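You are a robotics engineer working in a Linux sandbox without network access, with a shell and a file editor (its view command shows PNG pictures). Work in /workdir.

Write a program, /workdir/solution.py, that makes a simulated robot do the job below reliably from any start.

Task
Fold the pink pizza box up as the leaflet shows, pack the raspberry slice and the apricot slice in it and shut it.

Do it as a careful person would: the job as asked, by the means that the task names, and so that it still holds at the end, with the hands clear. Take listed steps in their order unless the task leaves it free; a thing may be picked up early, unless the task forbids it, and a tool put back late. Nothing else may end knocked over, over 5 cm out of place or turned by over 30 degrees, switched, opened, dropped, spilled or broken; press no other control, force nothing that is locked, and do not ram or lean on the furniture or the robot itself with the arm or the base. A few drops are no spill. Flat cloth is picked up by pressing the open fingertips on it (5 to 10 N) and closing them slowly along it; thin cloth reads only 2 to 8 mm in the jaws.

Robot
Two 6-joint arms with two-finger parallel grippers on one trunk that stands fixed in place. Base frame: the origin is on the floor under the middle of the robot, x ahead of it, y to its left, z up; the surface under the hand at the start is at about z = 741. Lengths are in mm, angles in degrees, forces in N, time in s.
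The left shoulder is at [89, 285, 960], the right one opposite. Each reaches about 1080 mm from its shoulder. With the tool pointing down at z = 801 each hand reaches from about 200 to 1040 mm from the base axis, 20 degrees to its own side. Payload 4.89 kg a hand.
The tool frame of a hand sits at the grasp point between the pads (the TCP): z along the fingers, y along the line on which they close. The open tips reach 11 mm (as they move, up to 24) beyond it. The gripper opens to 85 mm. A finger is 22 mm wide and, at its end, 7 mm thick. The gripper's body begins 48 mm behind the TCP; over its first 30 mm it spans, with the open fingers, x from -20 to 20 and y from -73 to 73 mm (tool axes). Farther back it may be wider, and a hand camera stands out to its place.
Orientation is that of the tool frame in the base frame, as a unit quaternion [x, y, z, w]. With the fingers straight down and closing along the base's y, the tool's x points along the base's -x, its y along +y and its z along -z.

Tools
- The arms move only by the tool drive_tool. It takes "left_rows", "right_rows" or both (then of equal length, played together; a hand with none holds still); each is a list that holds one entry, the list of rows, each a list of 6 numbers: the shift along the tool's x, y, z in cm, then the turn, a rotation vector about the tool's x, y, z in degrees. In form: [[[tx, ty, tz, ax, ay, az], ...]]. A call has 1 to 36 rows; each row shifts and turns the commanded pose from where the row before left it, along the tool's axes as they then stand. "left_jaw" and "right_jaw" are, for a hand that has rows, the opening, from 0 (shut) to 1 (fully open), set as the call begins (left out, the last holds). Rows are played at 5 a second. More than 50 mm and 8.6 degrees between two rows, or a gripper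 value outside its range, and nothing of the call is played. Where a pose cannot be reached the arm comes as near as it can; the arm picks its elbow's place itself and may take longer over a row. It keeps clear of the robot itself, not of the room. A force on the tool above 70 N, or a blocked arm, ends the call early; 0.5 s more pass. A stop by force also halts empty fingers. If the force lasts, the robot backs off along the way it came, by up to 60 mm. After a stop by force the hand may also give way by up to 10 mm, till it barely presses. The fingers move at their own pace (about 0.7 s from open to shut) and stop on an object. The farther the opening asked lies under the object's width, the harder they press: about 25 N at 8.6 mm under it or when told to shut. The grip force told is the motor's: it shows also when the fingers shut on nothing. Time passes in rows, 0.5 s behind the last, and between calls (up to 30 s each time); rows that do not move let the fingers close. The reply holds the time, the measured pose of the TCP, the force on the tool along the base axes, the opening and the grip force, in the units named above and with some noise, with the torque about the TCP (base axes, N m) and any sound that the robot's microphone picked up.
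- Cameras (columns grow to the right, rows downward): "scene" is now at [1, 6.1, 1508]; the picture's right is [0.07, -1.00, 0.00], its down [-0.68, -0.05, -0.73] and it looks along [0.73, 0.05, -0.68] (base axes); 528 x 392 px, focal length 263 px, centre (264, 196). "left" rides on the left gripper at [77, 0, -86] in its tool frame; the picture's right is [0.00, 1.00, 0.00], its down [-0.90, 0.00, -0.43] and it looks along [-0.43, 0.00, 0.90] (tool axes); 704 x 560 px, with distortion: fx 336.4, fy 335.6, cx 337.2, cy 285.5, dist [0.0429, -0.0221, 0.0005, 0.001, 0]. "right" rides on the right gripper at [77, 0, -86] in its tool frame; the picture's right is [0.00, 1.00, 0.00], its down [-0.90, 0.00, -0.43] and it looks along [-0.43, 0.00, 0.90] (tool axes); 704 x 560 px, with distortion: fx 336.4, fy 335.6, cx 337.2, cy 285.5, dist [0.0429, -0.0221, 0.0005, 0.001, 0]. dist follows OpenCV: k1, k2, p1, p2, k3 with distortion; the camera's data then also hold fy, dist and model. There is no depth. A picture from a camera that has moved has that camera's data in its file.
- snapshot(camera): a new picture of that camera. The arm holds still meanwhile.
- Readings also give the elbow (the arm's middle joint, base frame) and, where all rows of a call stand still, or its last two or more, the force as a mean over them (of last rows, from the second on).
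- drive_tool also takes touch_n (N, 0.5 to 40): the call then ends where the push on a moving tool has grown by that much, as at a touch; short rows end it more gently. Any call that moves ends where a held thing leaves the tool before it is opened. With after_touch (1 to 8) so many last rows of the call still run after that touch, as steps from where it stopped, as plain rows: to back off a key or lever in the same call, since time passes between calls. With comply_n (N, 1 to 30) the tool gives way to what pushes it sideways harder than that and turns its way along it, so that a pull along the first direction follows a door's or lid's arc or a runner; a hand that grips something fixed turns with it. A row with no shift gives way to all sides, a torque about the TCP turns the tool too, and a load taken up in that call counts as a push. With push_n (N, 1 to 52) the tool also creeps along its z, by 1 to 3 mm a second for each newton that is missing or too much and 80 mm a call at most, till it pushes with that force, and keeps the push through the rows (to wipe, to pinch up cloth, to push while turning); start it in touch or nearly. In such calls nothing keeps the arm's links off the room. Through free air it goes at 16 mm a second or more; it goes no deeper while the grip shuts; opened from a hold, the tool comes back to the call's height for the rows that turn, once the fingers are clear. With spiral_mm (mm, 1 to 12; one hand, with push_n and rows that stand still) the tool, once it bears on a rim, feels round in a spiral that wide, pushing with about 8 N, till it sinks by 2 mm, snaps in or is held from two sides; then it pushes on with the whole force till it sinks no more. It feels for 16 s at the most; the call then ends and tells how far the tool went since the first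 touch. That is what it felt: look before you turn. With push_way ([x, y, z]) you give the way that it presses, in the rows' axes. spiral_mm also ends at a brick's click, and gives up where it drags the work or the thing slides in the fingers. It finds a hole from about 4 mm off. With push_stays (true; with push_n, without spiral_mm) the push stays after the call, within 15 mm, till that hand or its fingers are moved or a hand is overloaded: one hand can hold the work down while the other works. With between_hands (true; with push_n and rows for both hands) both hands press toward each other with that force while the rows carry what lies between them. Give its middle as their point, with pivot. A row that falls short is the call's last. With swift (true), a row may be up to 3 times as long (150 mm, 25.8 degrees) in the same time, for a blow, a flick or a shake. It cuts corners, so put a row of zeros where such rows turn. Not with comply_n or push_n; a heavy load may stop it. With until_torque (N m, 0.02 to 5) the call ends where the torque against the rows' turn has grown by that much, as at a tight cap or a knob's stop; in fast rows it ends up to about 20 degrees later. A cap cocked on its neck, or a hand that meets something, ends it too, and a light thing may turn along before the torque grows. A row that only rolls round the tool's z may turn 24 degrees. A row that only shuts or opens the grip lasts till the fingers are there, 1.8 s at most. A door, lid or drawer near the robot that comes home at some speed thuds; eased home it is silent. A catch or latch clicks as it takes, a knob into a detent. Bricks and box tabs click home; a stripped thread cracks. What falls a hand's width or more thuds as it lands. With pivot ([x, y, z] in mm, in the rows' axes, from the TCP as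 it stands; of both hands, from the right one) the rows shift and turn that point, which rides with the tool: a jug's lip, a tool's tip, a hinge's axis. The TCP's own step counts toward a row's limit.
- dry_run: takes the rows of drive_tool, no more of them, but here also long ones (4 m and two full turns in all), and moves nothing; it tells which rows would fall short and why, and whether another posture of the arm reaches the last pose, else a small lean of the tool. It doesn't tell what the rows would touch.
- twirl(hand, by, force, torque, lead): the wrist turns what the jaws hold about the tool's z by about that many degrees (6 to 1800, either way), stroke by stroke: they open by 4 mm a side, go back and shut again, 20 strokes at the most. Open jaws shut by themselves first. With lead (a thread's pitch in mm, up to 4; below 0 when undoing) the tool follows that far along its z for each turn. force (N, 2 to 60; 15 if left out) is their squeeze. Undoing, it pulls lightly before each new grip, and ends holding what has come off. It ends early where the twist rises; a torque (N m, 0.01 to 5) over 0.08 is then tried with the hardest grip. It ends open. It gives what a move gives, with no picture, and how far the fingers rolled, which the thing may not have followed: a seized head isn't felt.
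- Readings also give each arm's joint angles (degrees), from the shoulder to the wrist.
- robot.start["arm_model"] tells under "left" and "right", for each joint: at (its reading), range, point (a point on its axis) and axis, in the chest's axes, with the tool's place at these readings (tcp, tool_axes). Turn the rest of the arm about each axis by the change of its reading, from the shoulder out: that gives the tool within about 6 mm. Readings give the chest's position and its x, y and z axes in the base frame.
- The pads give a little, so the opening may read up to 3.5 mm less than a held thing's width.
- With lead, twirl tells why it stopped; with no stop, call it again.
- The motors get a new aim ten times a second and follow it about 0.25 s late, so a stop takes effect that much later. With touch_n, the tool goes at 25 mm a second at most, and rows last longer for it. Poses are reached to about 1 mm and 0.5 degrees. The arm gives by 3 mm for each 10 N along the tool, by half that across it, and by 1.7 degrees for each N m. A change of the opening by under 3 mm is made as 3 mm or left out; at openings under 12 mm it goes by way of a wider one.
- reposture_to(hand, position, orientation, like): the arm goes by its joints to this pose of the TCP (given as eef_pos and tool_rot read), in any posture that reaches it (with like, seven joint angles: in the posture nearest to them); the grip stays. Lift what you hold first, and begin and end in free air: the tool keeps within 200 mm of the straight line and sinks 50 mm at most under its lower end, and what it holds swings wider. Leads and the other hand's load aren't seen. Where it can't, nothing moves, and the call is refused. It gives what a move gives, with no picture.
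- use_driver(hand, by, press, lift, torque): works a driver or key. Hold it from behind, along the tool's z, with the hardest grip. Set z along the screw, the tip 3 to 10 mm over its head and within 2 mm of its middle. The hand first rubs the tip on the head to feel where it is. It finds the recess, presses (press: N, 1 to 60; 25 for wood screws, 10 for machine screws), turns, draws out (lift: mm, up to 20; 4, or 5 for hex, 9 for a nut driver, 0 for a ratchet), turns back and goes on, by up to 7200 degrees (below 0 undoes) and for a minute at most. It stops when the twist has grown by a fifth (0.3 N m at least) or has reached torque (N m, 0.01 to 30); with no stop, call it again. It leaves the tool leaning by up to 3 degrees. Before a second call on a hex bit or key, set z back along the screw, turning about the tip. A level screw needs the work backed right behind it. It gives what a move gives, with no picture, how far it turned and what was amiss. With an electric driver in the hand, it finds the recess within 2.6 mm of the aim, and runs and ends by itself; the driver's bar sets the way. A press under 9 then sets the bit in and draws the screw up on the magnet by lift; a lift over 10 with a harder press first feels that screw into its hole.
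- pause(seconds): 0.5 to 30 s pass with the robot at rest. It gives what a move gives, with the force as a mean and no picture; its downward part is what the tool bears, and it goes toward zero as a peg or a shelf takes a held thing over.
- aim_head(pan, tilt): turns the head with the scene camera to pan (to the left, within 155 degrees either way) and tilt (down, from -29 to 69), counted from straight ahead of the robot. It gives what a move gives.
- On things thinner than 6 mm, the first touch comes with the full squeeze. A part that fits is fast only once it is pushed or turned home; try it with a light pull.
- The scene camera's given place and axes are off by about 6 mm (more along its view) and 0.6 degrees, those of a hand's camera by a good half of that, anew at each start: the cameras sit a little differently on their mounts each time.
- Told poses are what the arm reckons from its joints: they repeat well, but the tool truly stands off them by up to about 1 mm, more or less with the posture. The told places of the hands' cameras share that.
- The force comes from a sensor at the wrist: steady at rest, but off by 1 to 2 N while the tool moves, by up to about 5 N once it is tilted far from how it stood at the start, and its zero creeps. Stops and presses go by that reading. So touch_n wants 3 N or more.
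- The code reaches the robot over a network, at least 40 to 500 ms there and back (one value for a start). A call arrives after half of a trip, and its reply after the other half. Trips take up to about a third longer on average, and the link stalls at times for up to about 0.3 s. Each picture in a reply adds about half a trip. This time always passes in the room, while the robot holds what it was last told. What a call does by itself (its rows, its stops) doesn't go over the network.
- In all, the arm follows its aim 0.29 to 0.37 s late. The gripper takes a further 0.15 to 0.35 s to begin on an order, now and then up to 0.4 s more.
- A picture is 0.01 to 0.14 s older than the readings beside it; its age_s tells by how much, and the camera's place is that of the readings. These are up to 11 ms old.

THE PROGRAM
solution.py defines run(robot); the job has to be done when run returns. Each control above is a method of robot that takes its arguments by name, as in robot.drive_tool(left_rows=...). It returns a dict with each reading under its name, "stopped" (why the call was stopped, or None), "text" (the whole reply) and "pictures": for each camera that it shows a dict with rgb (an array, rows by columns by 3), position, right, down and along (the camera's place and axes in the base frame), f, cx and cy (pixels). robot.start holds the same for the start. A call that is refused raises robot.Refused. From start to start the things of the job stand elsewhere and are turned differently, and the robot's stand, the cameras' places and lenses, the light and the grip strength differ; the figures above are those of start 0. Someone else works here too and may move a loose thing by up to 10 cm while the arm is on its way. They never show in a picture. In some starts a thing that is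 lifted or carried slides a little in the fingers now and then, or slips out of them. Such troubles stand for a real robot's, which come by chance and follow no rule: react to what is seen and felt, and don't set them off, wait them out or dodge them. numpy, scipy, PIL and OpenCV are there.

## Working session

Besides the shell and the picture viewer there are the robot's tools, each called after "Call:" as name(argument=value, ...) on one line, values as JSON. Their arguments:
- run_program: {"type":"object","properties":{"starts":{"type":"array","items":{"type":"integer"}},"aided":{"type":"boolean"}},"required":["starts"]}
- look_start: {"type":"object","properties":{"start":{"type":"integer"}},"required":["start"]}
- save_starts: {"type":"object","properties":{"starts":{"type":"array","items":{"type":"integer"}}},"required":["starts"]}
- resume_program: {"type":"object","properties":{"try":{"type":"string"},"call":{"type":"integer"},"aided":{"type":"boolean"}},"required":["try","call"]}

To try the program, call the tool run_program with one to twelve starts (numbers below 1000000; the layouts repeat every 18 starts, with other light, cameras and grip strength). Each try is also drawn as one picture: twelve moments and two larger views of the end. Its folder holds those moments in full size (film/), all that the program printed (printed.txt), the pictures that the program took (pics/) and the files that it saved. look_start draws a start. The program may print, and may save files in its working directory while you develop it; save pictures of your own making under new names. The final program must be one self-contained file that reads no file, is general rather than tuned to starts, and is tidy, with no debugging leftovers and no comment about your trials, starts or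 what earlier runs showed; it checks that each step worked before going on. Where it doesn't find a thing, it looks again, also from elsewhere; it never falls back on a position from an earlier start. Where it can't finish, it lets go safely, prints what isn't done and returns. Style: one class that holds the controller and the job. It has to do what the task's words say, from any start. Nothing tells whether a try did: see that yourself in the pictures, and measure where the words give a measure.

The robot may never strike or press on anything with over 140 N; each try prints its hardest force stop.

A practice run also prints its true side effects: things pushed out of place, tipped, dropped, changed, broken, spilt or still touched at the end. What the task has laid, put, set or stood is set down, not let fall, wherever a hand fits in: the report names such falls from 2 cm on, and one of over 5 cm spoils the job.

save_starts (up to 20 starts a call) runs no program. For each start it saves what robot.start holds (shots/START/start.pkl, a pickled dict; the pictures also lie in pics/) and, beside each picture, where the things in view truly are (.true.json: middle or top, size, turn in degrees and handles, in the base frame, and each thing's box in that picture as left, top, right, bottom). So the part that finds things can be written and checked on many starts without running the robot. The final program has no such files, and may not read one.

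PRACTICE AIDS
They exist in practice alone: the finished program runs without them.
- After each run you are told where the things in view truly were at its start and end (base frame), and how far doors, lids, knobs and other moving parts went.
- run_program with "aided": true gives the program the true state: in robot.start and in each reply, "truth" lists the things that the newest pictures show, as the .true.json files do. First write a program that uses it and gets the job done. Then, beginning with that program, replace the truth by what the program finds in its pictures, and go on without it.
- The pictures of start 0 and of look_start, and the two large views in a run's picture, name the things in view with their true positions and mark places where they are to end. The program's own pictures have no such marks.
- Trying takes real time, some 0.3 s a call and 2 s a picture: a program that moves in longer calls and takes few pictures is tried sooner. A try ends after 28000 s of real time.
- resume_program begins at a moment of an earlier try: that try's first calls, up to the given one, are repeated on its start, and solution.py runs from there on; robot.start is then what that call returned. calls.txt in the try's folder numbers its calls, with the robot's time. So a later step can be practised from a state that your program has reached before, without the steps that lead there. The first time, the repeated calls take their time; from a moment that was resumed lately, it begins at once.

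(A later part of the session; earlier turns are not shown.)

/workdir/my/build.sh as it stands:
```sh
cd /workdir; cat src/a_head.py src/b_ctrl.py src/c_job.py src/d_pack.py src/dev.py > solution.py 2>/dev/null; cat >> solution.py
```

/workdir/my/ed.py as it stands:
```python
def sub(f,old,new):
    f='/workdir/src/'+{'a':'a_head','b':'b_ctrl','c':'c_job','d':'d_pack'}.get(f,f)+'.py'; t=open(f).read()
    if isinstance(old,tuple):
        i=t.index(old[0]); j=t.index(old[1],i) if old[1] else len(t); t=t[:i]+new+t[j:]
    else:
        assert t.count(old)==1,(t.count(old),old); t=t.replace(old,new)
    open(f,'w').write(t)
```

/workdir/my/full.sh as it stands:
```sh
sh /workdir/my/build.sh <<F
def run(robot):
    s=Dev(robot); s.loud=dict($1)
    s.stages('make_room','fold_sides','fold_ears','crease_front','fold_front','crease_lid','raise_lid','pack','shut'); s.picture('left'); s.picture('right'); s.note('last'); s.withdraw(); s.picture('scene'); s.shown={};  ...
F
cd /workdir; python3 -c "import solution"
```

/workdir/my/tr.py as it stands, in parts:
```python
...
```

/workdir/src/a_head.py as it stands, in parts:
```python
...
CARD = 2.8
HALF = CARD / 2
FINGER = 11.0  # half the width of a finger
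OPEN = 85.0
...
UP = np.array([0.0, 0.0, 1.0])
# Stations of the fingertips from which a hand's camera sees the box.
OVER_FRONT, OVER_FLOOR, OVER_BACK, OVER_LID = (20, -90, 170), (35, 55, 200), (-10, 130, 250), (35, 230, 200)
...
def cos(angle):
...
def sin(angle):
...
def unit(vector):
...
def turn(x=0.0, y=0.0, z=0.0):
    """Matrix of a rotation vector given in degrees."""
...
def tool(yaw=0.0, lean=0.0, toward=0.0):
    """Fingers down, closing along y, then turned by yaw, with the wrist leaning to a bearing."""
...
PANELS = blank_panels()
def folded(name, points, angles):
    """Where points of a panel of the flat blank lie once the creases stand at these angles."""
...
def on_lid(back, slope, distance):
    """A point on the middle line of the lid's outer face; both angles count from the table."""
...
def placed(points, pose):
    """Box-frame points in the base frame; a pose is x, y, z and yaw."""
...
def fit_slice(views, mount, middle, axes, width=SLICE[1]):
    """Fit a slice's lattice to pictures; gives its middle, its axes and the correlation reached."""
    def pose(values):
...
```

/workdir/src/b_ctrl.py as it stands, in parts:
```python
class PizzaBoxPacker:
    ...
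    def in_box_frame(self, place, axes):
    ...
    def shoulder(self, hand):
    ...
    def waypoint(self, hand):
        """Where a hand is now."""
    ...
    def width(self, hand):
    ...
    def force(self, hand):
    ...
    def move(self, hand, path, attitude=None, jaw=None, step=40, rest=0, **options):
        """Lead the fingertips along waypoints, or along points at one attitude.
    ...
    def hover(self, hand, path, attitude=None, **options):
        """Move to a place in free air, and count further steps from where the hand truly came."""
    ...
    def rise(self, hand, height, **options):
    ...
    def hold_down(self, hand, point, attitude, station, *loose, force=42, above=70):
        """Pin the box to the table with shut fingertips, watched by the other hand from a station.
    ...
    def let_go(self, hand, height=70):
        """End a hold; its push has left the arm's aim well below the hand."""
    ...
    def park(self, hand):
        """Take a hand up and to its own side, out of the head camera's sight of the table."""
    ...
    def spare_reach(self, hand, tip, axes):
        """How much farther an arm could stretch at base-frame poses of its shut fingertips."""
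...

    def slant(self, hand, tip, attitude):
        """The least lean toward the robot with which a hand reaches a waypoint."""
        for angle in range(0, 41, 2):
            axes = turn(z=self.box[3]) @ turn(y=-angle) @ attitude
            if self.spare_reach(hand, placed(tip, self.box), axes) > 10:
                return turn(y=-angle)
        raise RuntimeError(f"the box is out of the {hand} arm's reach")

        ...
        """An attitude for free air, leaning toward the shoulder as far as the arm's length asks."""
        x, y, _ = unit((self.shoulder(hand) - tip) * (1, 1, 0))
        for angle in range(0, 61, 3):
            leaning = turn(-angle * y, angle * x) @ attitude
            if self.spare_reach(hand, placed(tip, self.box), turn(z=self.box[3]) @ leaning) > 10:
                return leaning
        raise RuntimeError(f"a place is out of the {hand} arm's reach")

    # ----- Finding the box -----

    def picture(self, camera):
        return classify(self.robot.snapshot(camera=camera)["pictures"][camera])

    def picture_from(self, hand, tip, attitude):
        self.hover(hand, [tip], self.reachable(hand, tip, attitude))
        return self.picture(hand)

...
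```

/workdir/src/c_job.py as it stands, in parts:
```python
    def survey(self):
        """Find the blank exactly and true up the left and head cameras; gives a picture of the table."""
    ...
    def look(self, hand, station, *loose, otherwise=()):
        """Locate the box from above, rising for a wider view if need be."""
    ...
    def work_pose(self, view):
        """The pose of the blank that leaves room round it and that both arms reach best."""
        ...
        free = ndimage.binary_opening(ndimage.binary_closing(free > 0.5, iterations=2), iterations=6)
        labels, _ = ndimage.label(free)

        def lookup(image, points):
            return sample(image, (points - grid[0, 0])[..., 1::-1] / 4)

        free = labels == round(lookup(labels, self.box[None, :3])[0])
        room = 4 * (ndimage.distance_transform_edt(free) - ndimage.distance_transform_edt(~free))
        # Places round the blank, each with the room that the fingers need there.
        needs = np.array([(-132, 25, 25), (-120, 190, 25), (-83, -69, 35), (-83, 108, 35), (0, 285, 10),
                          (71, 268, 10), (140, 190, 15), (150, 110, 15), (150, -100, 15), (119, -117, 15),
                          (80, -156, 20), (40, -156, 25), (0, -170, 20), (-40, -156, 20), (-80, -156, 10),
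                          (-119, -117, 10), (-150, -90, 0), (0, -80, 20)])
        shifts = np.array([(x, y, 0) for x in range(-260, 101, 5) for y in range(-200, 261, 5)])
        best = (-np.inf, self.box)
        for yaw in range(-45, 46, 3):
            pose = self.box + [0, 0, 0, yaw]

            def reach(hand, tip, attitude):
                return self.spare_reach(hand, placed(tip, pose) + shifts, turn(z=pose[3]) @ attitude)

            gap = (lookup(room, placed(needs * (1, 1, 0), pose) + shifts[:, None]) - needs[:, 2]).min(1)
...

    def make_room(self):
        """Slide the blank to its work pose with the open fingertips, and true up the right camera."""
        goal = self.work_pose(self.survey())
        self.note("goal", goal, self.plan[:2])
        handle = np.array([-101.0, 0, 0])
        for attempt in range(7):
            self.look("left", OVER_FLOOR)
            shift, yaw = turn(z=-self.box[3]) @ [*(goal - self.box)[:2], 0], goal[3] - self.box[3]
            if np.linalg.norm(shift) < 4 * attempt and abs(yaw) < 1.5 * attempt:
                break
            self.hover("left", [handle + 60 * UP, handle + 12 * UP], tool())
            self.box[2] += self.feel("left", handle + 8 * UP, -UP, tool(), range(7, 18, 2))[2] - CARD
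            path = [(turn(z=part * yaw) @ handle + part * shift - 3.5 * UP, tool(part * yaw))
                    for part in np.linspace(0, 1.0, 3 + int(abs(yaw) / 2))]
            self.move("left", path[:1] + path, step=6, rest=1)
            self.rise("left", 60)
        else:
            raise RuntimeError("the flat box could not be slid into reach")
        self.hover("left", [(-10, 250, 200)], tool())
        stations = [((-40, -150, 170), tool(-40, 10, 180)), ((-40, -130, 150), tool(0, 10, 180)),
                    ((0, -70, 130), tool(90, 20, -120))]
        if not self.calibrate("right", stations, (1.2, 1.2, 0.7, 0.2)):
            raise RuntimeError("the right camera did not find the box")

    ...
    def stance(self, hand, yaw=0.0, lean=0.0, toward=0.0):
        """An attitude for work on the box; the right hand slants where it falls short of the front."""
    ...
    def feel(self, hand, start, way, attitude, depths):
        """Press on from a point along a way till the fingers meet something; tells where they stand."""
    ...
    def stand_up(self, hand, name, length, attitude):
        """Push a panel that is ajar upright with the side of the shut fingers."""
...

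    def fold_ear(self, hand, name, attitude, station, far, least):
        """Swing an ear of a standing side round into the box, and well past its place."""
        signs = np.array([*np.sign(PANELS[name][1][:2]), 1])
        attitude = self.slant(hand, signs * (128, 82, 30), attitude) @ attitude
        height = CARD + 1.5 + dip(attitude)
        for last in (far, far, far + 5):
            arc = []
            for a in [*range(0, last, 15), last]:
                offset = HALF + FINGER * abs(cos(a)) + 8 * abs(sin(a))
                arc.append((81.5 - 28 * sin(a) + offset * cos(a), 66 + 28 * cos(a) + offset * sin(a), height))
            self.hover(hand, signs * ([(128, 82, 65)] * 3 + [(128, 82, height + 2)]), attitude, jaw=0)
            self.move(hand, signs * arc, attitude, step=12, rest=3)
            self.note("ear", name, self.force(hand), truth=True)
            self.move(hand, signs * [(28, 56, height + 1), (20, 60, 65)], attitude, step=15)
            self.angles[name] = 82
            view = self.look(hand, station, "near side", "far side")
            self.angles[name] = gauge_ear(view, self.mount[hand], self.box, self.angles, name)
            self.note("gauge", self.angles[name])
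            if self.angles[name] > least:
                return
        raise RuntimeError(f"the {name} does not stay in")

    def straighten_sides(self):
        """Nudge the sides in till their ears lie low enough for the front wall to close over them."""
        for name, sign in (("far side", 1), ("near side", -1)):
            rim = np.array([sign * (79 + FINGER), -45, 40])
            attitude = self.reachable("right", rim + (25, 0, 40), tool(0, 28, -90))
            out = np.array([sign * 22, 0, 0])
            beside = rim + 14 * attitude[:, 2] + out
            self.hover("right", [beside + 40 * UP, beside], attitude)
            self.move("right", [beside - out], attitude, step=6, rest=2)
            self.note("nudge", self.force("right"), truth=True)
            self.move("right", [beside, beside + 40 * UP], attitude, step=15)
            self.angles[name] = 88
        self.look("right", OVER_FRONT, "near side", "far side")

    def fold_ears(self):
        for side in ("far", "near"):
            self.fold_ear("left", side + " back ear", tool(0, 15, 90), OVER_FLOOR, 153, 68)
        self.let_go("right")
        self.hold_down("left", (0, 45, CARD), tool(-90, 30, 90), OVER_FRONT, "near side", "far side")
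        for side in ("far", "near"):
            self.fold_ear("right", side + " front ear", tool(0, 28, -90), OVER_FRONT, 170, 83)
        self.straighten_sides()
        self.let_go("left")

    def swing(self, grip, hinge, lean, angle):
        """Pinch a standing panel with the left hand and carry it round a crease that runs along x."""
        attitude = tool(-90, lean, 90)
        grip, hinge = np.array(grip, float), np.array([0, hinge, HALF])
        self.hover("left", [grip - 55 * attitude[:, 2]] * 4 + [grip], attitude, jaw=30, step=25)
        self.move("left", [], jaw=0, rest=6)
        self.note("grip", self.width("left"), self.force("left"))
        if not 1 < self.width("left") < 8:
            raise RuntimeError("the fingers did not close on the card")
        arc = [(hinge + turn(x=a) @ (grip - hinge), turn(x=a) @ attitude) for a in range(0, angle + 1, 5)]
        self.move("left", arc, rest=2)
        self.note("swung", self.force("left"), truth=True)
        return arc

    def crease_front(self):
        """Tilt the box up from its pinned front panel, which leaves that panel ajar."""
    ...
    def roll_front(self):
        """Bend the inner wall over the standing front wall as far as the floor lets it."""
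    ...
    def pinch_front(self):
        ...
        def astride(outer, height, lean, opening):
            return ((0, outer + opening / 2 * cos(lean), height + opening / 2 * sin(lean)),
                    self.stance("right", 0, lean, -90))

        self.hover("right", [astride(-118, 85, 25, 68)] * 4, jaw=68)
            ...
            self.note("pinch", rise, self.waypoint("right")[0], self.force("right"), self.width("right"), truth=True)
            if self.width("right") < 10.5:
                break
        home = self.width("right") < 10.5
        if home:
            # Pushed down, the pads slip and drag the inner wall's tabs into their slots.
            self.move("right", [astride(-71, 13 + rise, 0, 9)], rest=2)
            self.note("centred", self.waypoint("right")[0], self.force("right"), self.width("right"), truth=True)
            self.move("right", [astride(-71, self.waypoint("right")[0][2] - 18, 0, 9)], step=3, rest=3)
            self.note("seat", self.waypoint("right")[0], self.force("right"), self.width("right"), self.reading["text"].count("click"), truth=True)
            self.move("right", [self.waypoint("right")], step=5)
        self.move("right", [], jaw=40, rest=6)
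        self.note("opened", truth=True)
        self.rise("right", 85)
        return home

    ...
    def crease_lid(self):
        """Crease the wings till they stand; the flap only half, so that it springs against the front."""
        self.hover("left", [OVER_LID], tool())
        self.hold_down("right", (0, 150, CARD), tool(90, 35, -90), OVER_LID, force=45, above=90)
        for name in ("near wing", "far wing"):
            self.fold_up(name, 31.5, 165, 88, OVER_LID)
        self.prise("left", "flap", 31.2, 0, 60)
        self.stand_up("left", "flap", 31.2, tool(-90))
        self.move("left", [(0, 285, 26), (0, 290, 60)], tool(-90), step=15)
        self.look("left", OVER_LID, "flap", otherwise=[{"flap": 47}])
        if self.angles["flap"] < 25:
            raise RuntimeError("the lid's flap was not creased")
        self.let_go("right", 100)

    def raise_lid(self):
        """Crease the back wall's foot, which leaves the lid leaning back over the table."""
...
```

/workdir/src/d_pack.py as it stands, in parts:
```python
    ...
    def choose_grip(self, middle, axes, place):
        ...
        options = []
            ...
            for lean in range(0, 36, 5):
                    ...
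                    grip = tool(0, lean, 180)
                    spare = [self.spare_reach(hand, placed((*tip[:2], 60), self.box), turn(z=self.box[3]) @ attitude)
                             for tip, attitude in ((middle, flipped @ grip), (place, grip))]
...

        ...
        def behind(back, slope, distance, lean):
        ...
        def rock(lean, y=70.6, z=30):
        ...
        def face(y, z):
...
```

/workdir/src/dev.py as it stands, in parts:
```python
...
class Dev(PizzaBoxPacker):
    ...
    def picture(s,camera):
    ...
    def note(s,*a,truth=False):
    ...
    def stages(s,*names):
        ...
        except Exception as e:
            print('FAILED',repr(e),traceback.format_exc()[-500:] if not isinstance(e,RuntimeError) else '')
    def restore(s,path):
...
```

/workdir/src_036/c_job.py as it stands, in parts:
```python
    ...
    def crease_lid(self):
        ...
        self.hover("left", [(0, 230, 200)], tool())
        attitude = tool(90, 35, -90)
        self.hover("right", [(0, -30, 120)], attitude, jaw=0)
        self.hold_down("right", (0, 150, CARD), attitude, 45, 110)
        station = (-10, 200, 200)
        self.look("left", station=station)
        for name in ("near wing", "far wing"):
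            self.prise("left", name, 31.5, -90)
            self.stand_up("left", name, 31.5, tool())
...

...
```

View /workdir/runs/039_start13/film.png

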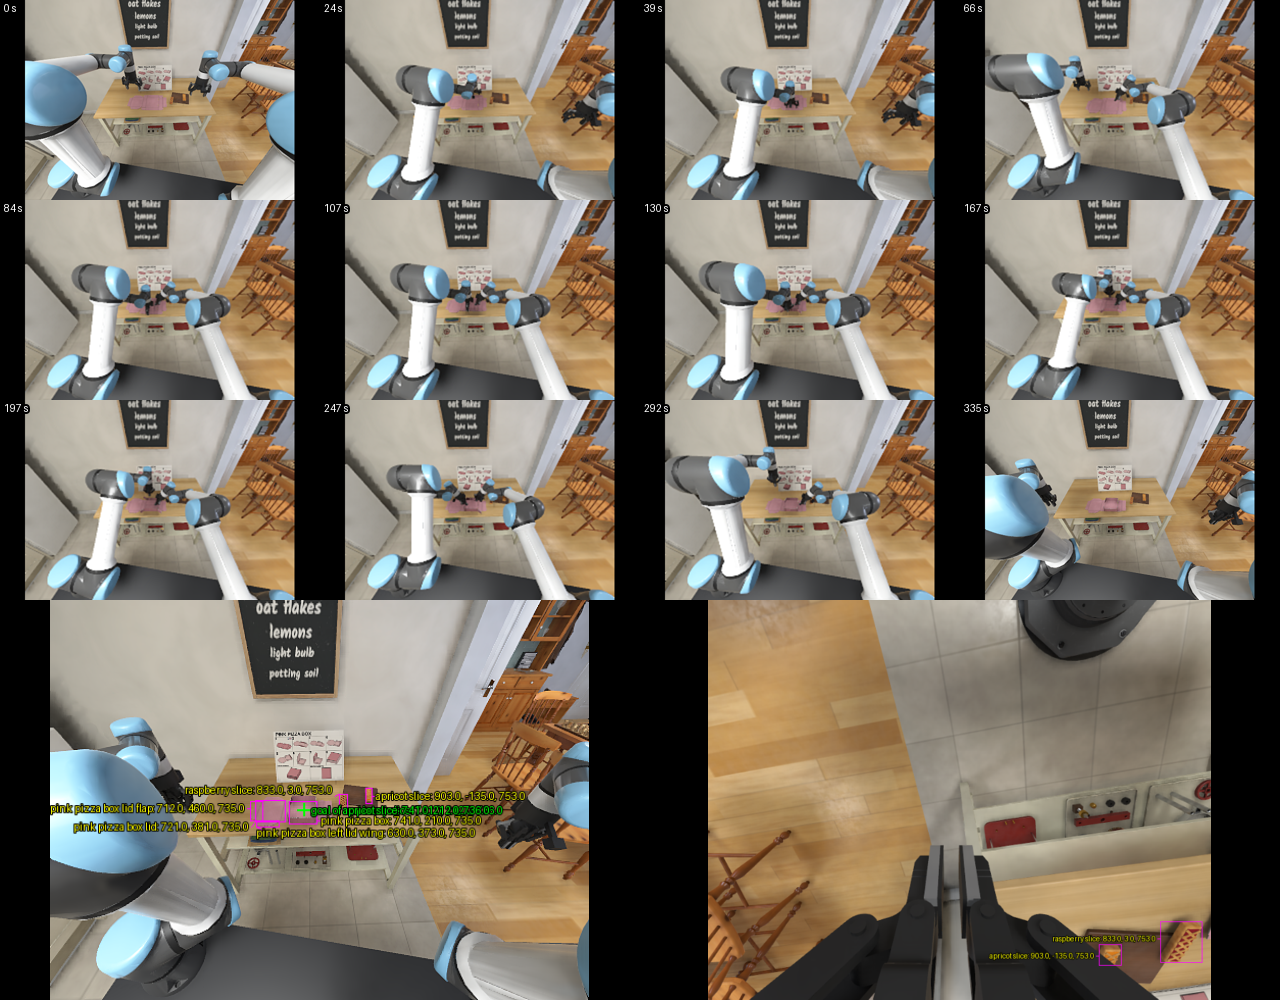

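```bash
cd /workdir
cd my; python3 - <<'E'
from ed import sub
sub('c',("    def feel(","    def stand_up("),'''    def feel(self, hand, start, way, attitude, depths, force=2.5):
        """Press on from a point along a way till the fingers meet something; tells where they stand."""
        self.move(hand, [start], attitude, rest=2)
        free = self.force(hand)
        for depth in depths:
            self.move(hand, [start + way * depth], attitude, step=2, rest=3)
            if (free - self.force(hand)) @ way > force:
                break
        self.note("feel", depth, self.waypoint(hand)[0] - start, self.force(hand) - free)
        return self.waypoint(hand)[0]

    def prise(self, name, length, yaw, opening=82):
        """Raise a flat panel by a pad's friction on its cut edge, so that it stays ajar."""
        _, crease, way, _ = PANELS[name]
        attitude = tool(yaw, np.degrees(4.5 / opening), np.degrees(np.arctan2(way[1], way[0])))
        to_pad = attitude[:, 1] * np.sign(attitude[:, 1] @ way) * opening / 2
        first = np.degrees(3 / length)
        for bite in (4.5, 4.5, 5.5, 3.5, 6.5, 4.5):
            beside = crease + way * (length + 6) - to_pad - HALF * UP
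            self.hover("left", [beside + 70 * UP] * 4 + [beside + 12 * UP, beside + 5 * UP], attitude, jaw=opening)
            beside[2] = table = self.feel("left", beside + 4 * UP, -UP, attitude, (6, 8, 10, 12))[2]
            edge = self.feel("left", beside - 0.6 * UP, -way, attitude, (9, 10.5, 12, 13.5), 4.5)
            spring = 0
            if edge[2] < table + 1.5:  # or else the pad has ridden over the edge
                edge[2] = table - 0.3
                arc = [edge + way * (length * (cos(a) - 1) + HALF * sin(a) - bite - min(3.5, a / 4))
                       + UP * (length - 4) * sin(a)
                       for a in [0, 0, first, 2 * first, 3 * first, *np.arange(4 * first, 45, 5), 45]]
                self.move("left", arc, attitude, rest=2)
                loaded = self.force("left")
                self.move("left", [beside + UP * length * sin(45)], attitude, step=10, rest=2)
                spring = np.linalg.norm(loaded - self.force("left"))
            self.note("prise", name, spring, truth=True)
            self.rise("left", 60)
            if spring > 3:
                return
        raise RuntimeError(f"the {name} could not be lifted")

''')
sub('c','self.prise("left", name, length, -90)','self.prise(name, length, -90)')
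sub('c','self.prise("left", "flap", 31.2, 0, 60)','self.prise("flap", 31.2, 0, 60)')
sub('c',("    def swing(","    def roll_front("),'''    def swing(self, grip, hinge, lean, angle):
        """Pinch a standing panel with the left hand and carry it round a crease that runs along x.

        Gives the way that the hand went, or None if the card is no longer between its fingers.
        """
        attitude = tool(-90, lean, 90)
        grip, hinge = np.array(grip, float), np.array([0, hinge, HALF])
        arc = [(hinge + turn(x=a) @ (grip - hinge), turn(x=a) @ attitude) for a in range(0, angle + 1, 5)]
        self.hover("left", [grip - 55 * attitude[:, 2]] * 4 + [grip], attitude, jaw=30, step=25)
        self.move("left", [], jaw=0, rest=6)
        self.note("grip", self.width("left"), self.force("left"), self.reading["left_gripper_force"])
        held = self.width("left") > 1.2 and self.move("left", arc, step=6, rest=2) and self.width("left") > 1.2
        self.note("swung", held, self.force("left"), self.width("left"), self.reading["stopped"], truth=True)
        return arc if held else None

    def crease_front(self):
        """Tilt the box up from its pinned front panel, which leaves that panel ajar."""
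        for _ in range(5):
            self.hold_down("right", (0, -85, CARD), tool(90, 35, -90), OVER_BACK, "near side", "far side")
            arc = self.swing((-81.5, 20, 20), -69, 35, 50)
            held = arc and self.move("left", arc[:4:-1])
            self.let_go("right")
            if held:
                self.move("left", arc[4::-1], rest=1)
            self.note("down", self.force("left"), truth=True)
            self.move("left", [], jaw=30, rest=6)
            self.rise("left", 70)
            self.look("left", OVER_FLOOR, "front", "near side", "far side", otherwise=[{"front": 20}])
            if self.angles["front"] > 12:
                return
        raise RuntimeError("the front wall does not stay ajar")

''')
sub('c',("    def raise_lid(",None),'''    def raise_lid(self):
        """Crease the back wall's foot, which leaves the lid leaning back over the table."""
        self.hold_down("right", (0, -15, CARD), tool(90, 30, -90), OVER_LID, force=30, above=90)
        attitude = tool(-90, 30, 90)
        for _ in range(5):
            grip = folded("lid", np.array([-77, 175, 12]), self.angles)
            self.swing(grip, 69, 30 - self.angles["back"], 60 - int(self.angles["back"]))
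            self.move("left", [], jaw=30, rest=6)
            self.hover("left", [(-77, 90, 150)], tool(-90))
            self.look("left", OVER_BACK, "back", otherwise=[{"back": 12}, {"back": 24}])
            if self.angles["back"] > 15:
                break
        else:
            raise RuntimeError("the lid could not be lifted")
        ramp = [(0, 78.5 + 169 * cos(a) - (28 + a / 5) * sin(30), max(9, 169 * sin(a) - (28 + a / 5) * cos(30) - 5.5))
                for a in range(15, 46, 5)]
        ramp += [on_lid(*place) + FINGER * np.array([0, cos(30), -sin(30)])
                 for place in ((60, 60, 100), (75, 75, 95), (90, 92, 92), (90, 105, 92), (90, 120, 92))]
        self.hover("left", [(0, 290, 150), (0, 280, 60)], attitude, jaw=0)
        self.move("left", [(0, 255, 9)] + ramp, attitude, step=15, rest=2)
        self.note("ramp", self.force("left"), truth=True)
        self.move("left", ramp[:-9:-1] + [(0, 275, 100), (0, 290, 220)], attitude)
        self.look("left", OVER_BACK, "back", "lid", otherwise=[{"back": 43, "lid": 12}])
        if self.angles["back"] < 30:
            raise RuntimeError("the back wall does not stay raised")
        self.let_go("right")

''')
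sub('d',('        views = [self.picture_from(hand, middle + offset','        found, axes = self.in_box_frame(*pose)'),'''        views, pose = [], (placed(middle, self.box), turn(z=self.box[3]) @ axes)
        for offset in (axes @ (15, 30, 0) + 70 * UP, 38 * UP):
            views.append(self.picture_from(hand, self.in_box_frame(*pose)[0] + offset, attitude))
            # The lattice repeats along the slice, so the fit starts from its neighbouring crosses too.
            *pose, match = max((fit_slice(views, self.mount[hand], pose[0] + 18 * step * pose[1][:, 0], pose[1])
                                for step in range(-2, 3)), key=lambda fit: fit[2])
            if match < 0.72:
                self.note("close", match)
                return False
''')
sub('d','''        if match < 0.7:
            return False
        attitude = axes''','''        attitude = axes''')
sub('d',('        self.move("left", [behind(*place)','        self.note("lid"'),'''        self.move("left", [behind(45, 52, 115), behind(60, 70, 112), behind(75, 90, 100),
                           rock(45, 112, 55), rock(45, 98, 29), rock(42, 80), rock(36, 72)], step=12, rest=2)
''')
sub('d','behind(35, 40, 115, 45)','behind(35, 40, 115)')
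sub('d',('        def behind(','        def rock('),'''        def behind(back, slope, distance):
            return on_lid(back, slope, distance) + OPEN / 2 * unit((0, 1, -1)), tool(0, 45, 90)

''')
sub('d','[rock(22), rock(19)]','[rock(22), rock(19), rock(16.5)]')
sub('d','[rock(16), rock(14)]','[rock(14)]')
sub('d','[rock(11), rock(8.5)]','[rock(12), rock(10)]')
for n in ('rock25','rock19','rock14','rock10'): sub('d',f'"{n}", self.force("left")',f'"{n}", self.waypoint("left")[0], self.force("left")')
sub('d','''rock(10, 150, 160)], step=15)
''','''rock(10, 150, 160)], step=15)
        self.move("right", [face(-49, 58), face(-49, 40.5)], attitude, step=5, rest=3)
        self.note("flush", self.waypoint("right")[0], self.force("right"), truth=True)
        self.move("right", [face(-49, 60), face(-130, 100)], attitude, step=15)
''')
E
cd ..; cat my/t3.py
```

```text
import sys; sys.path.insert(0,'my')
from tr import *; from PIL import Image
exec(open('src/a_head.py').read()+open('src/b_ctrl.py').read()+open('src/c_job.py').read())
import time
class R: pass
ims=[]
for n in range(18):
    r=R(); r.start=pickle.load(open(f'shots/{n}/start.pkl','rb')); s=PizzaBoxPacker(r); T=truth(n); b=T['pink pizza box']
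    s.box=np.array([*b['centre'][:2],b['foot_top_z'][0],b['yaw']]); v=classify(r.start['pictures']['scene'])
    m,_,_,sh=fit_box([v],np.zeros(6),s.box,s.angles,(),[.1]*4,2*MOUNT_SPREAD,(30,20,10,5)); s.mount['scene']=m
    t=time.time(); g=s.work_pose(v); 
    q=T['raspberry slice']; c=np.array([(x,y,0) for x in(-55,0,55) for y in (-17,17)])@turn(z=q['yaw']).T+q['centre']; c=(c-g[:3])@turn(z=g[3])
    print(n,round(sh,2),(g-s.box).round(),np.round(s.plan[0]),round(s.plan[1]),'rasp y',np.hypot(np.maximum(abs(c[:,0])-79,0),np.maximum(-156-c[:,1],0)).min().round(),round(time.time()-t,1))
    px=project(v,m,s.table_grid()).astype(np.float32); o=cv2.remap(v['rgb'],px[...,0],px[...,1],1).astype(float); o[s.plan[2]<0]*=.4; o=o.astype(np.uint8)
    for p in placed(s.plan[3]*(1,1,0),g): cv2.circle(o,(int((p[1]+900)/4),int((p[0]-200)/4)),2,(0,255,0),-1)
    ims.append(o[50:250,100:450][::-1,::-1])
ims+=[0*ims[0]]*2
Image.fromarray(np.vstack([np.hstack(ims[i:i+4]) for i in range(0,20,4)])).save('my/a.png')
```

```bash
cd /workdir/my && python3 - <<'E'
from ed import sub
sub('c',('            left = np.min([reach("left", (138','            score = '),'''            ear = np.maximum(reach("left", (128, -82, 65), tool(0, 15, -90)),
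                             reach("right", (128, -82, 65), turn(y=-16) @ tool(0, 28, -90)))
            left = np.min([reach("left", (138, 25, 0), tool()), reach("left", (126, 190, 0), tool()), ear], axis=0)
            right = reach("right", (0, 150, 8), turn(y=-25) @ tool(90, 35, -90))
            upright = reach("right", (0, -35, 15), tool())
''')
E
cd ..; sed -i "s/,round(time.time()-t,1))/,g.round(),[round(s.spare_reach(h,placed((128,-82,65),g),turn(z=g[3])@a)) for h,a in(('left',tool(0,15,-90)),('right',tool(0,28,-90)),('right',turn(y=-16)@tool(0,28,-90)))])/" my/t3.py; python3 my/t3.py
```

```text
0 0.99 [-100.   30.    0.  -21.] [56. 37. 17.] 6 rasp y 37.0 [727. 229. 741.   2.] [51, 5, 56]
1 1.0 [-50.  30.   0.   0.] [49. 48. 21.] 21 rasp y 110.0 [732. 215. 743.   5.] [36, -6, 49]
2 0.98 [-70.  20.   0.  15.] [55. 68. 45.] 7 rasp y 45.0 [756. 153. 749.  -2.] [-3, 29, 82]
3 1.0 [-110.  -35.    0.   -6.] [ 44.  42. -25.] 7 rasp y 99.0 [721. 273. 737.  31.] [44, -131, -66]
4 1.0 [-70.  40.   0.  -6.] [ 35. 142. 121.] 7 rasp y 55.0 [736.  56. 746.  -7.] [-28, 105, 158]
5 0.99 [-60.  55.   0.   0.] [42. 56. 24.] 23 rasp y 40.0 [741. 200. 739.   7.] [20, -15, 42]
6 1.0 [-50.  75.   0.   0.] [35. 66. 45.] 20 rasp y 52.0 [771. 136. 735.  -3.] [-21, 27, 80]
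7 0.97 [-55.  45.   0.  -6.] [38. 37. 35.] 13 rasp y 27.0 [768. 162. 740. -12.] [9, 57, 102]
8 1.0 [-70.  20.   0. -12.] [55. 44. 23.] 21 rasp y 67.0 [723. 224. 730.   4.] [51, 3, 55]
9 0.99 [-45.  30.   0. -18.] [ 34. 143. 101.] 5 rasp y 36.0 [753.  57. 746.   4.] [-55, 42, 103]
10 1.0 [-60.  40.   0.   0.] [81. 31. 23.] 16 rasp y 47.0 [733. 218. 742.  -5.] [52, 34, 81]
11 1.0 [-65.  50.   0. -15.] [33. 65. 26.] 9 rasp y 86.0 [784. 142. 745.   6.] [-43, -25, 33]
12 1.0 [-80.  25.   0.  -3.] [46. 46. 15.] 6 rasp y 21.0 [723. 232. 746.   8.] [46, -19, 37]
13 1.0 [-50.  -5.   0.  -3.] [43. 46. 19.] 6 rasp y 27.0 [746. 203. 733.   5.] [20, -12, 43]
14 0.97 [-60.  30.   0.   0.] [ 16. 145. 121.] -8 rasp y 43.0 [748.  37. 746.  -7.] [-49, 99, 154]
15 0.99 [-75.  60.   0.   0.] [58. -6. -8.] 4 rasp y 31.0 [746. 252. 731.  -6.] [58, 10, 55]
16 1.0 [-105.   -5.    0.   12.] [154. -52. -81.] 4 rasp y 30.0 [650. 419. 742.  18.] [154, -111, -57]
17 1.0 [-55. -10.   0.  -9.] [77. 50. 19.] 5 rasp y 222.0 [696. 253. 738.  11.] [77, -18, 38]
```

View /workdir/my/a.png

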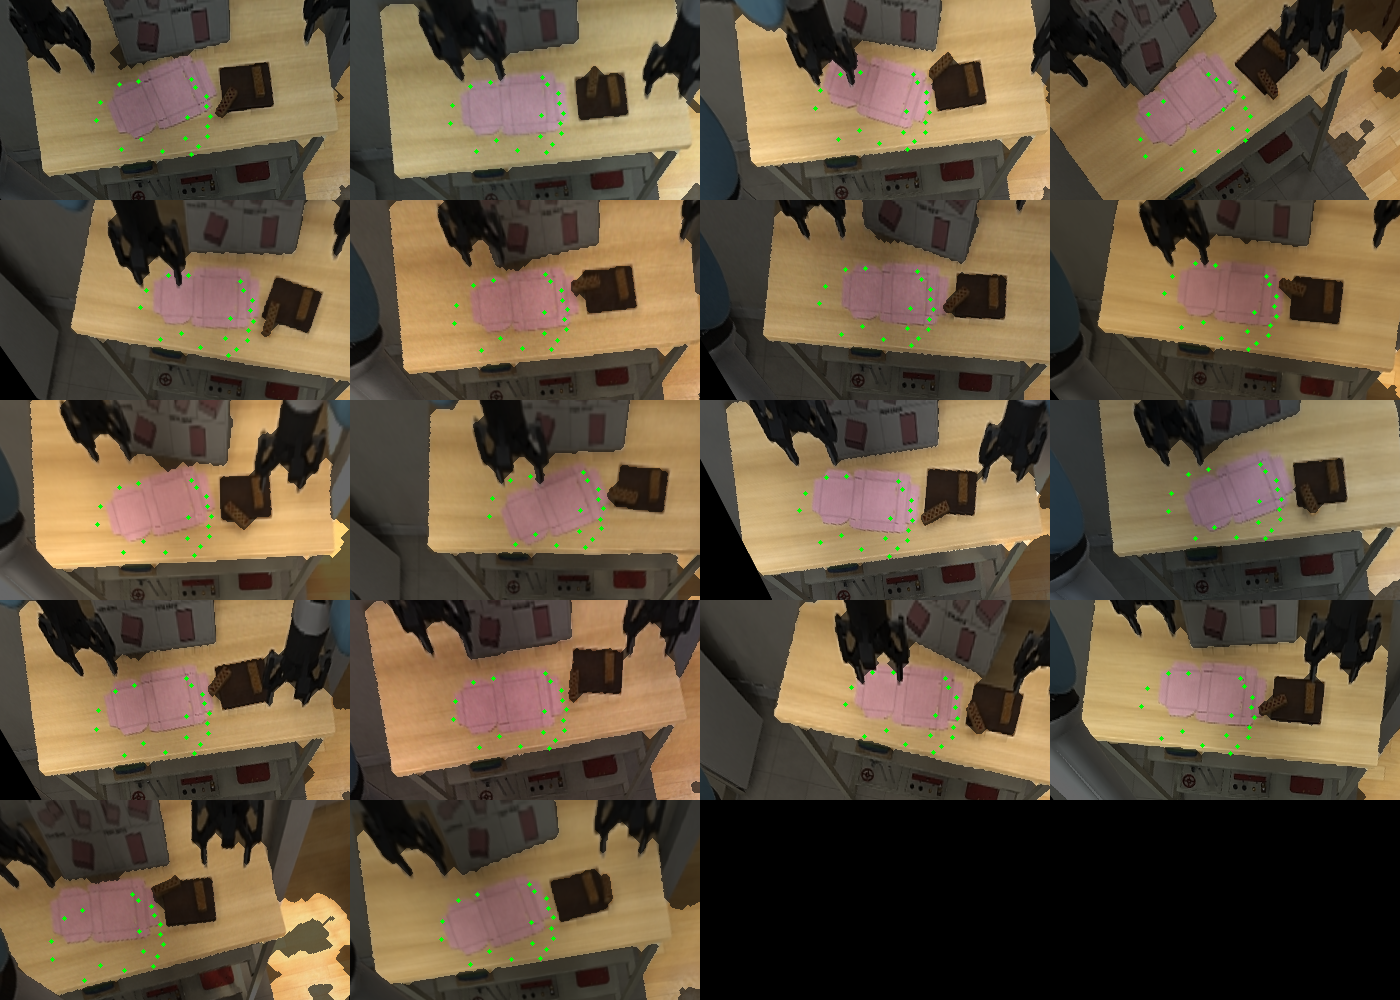

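```bash
cd /workdir/my && python3 - <<'E'
from ed import sub
sub('c',('        # Places round the blank','        shifts = '),'''        # Places round the box, each with the room that the fingers need there.
        needs = [(-120, 190, 25), (-83, 108, 35), (0, 285, 10), (71, 268, 10), (140, 190, 15), (-83, -69, 15),
                 (-40, -70, 20), (0, -70, 20), (40, -70, 20), (83, -70, 20), (83, 0, 20)]
        if not self.angles["front"]:
            needs += [(-132, 25, 25), (-83, -69, 35), (150, 110, 15), (150, -100, 15), (119, -117, 15),
                      (80, -156, 20), (40, -156, 25), (0, -170, 20), (-40, -156, 20), (-80, -156, 10),
                      (-119, -117, 10), (-150, -90, 0)]
        needs = np.array(needs)
''')
sub('c',('    def make_room(','        for attempt in range(7):'),'''    def slide(self, view, handle):
        """Slide the box to its work pose, with the open fingertips pressed on a small flat panel."""
        goal = self.work_pose(view)
        self.note("goal", goal, self.plan[:2])
''')
sub('c','[handle + 60 * UP, handle + 12 * UP], tool())','[handle + 60 * UP, handle + 12 * UP], tool(), jaw=OPEN)')
sub('c','''            raise RuntimeError("the flat box could not be slid into reach")
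''','''            raise RuntimeError("the box could not be slid into reach")

    def make_room(self):
        """Bring the blank to where both hands can work on it, and true up the right camera."""
        self.slide(self.survey(), np.array([-101.0, 0, 0]))
''')
sub('c','''                break
            self.hover("left", [handle''','''                return
            self.hover("left", [handle''')
sub('c','''        else:
            raise RuntimeError("the box could not be slid''','''        raise RuntimeError("the box could not be slid''')
sub('c',('    def straighten_sides(','    def swing('),'''    def fold_ears(self):
        for side in ("far", "near"):
            self.fold_ear("left", side + " back ear", tool(0, 15, 90))
        self.let_go("right")
        attitude, ears = tool(0, 28, -90), ["far front ear", "near front ear"]
        if not self.reaches("right", (133, -82, 65), turn(y=-20) @ attitude):
            self.hold_down("right", (-15, 20, CARD), tool(0, 35, 180), OVER_FLOOR, *SIDES)
            self.fold_ear("left", ears.pop(0), tool(0, 15, -90))
            self.let_go("right")
            self.hover("right", [(-30, -60, 100)], self.reachable("right", (-30, -60, 100), attitude))
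        self.hold_down("left", (0, 45, CARD), tool(-90, 30, 90), OVER_FRONT, *SIDES)
        for ear in ears:
            self.fold_ear("right", ear, attitude)
        self.let_go("left")

    def straighten_sides(self):
        """Nudge the sides in, so that their ears lie low enough for the front wall to close over them."""
        for sign in (1, -1):
            beside = np.array([sign * 112, 20, 28])
            self.hover("left", [beside + 45 * UP] * 3 + [beside], tool(), jaw=0)
            self.move("left", [(sign * (79 + FINGER), 20, 28)], tool(), step=6, rest=2)
            self.note("nudge", self.force("left"), truth=True)
            self.move("left", [beside, beside + 45 * UP], tool(), step=15)

''')
sub('c','''            arc = self.swing((-81.5''','''            self.straighten_sides()
            self.hover("left", [(-90, 60, 110)], tool(-90, 35, 90))
            arc = self.swing((-81.5''')
sub('c',"def fold_ear(self, hand, name, attitude, station, far, least):","def fold_ear(self, hand, name, attitude):")
sub('c',"        for last in (far, far, far + 5):","""        end, least = (170, 83) if "front" in name else (153, 68)
        for last in (end, end, end + 5):""")
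sub('c','view = self.look(hand, station, "near side", "far side")','view = self.look(hand, OVER_FLOOR if hand == "left" else OVER_FRONT, *SIDES)')
sub('c','attitude = self.slant(hand, signs * (128, 82, 30), attitude)','attitude = self.slant(hand, (128 if "far" in name else -20, signs[1] * 82, 30), attitude)')
t=open('../src/c_job.py').read().replace('"near side", "far side"','*SIDES'); open('../src/c_job.py','w').write(t)
sub('a','# Stations of','SIDES = ("near side", "far side")\n# Stations of')
sub('c','''        self.hover("left", [OVER_LID], tool())
        self.hold_down("right", (0, 150, CARD), tool(90, 35, -90), OVER_LID''','''        attitude = tool(90, 35, -90)
        if not self.reaches("right", (0, 150, CARD), turn(y=-28) @ attitude):
            self.park("right")
            self.park("left")
            self.slide(self.picture("scene"), np.array([-90.0, 175, 0]))
        self.hover("left", [OVER_LID], tool())
        self.hold_down("right", (0, 150, CARD), attitude, OVER_LID''')
sub('c','''            return ((0, outer + opening / 2 * cos(lean), height + opening / 2 * sin(lean)),
                    self.stance("right", 0, lean, -90))
''','''            attitude = self.stance("right", 0, lean, -90)
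            return (0, outer, height + FINGER * abs(attitude[2, 0])) + opening / 2 * attitude[:, 1], attitude
''')
sub('c','[astride(-71, self.waypoint("right")[0][2] - 18, 0, 9)]','[astride(-71, rise - 7, 0, 9)]')
sub('b',('    def slant(','    # ----- Finding'),'''    def reaches(self, hand, tip, attitude):
        return self.spare_reach(hand, placed(tip, self.box), turn(z=self.box[3]) @ attitude) > 12

    def slant(self, hand, tip, attitude):
        """The least lean toward the box's near side with which a hand reaches a waypoint."""
        for angle in range(0, 41, 2):
            if self.reaches(hand, tip, turn(y=-angle) @ attitude):
                return turn(y=-angle)
        raise RuntimeError(f"the box is out of the {hand} arm's reach")

    def reachable(self, hand, tip, attitude):
        """An attitude for free air, leaning toward the shoulder as far as the arm's length asks."""
        x, y, _ = unit((self.shoulder(hand) - tip) * (1, 1, 0))
        for angle in range(0, 61, 3):
            if self.reaches(hand, tip, turn(-angle * y, angle * x) @ attitude):
                return turn(-angle * y, angle * x) @ attitude
        raise RuntimeError(f"a place is out of the {hand} arm's reach")

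''')
sub('d',('                    spare = [self.spare_reach','                        outward'),'''                    if (self.reaches(hand, middle + (5, 0, 0), flipped @ grip)
                            and self.reaches(hand, place + (5, 0, 0), grip)):
''')
sub('dev',"print('FAILED',repr(e),traceback.format_exc()[-500:] if not isinstance(e,RuntimeError) else '')","print('FAILED',str(e)[:90],[f'{f.name}:{f.lineno}' for f in traceback.extract_tb(e.__traceback__)][1:]); print(s.reading['text'][:400]); s.picture('left'); s.picture('right')")
E
cd ..; sh my/full.sh "shut='left'"
```

```text
(no output)
```

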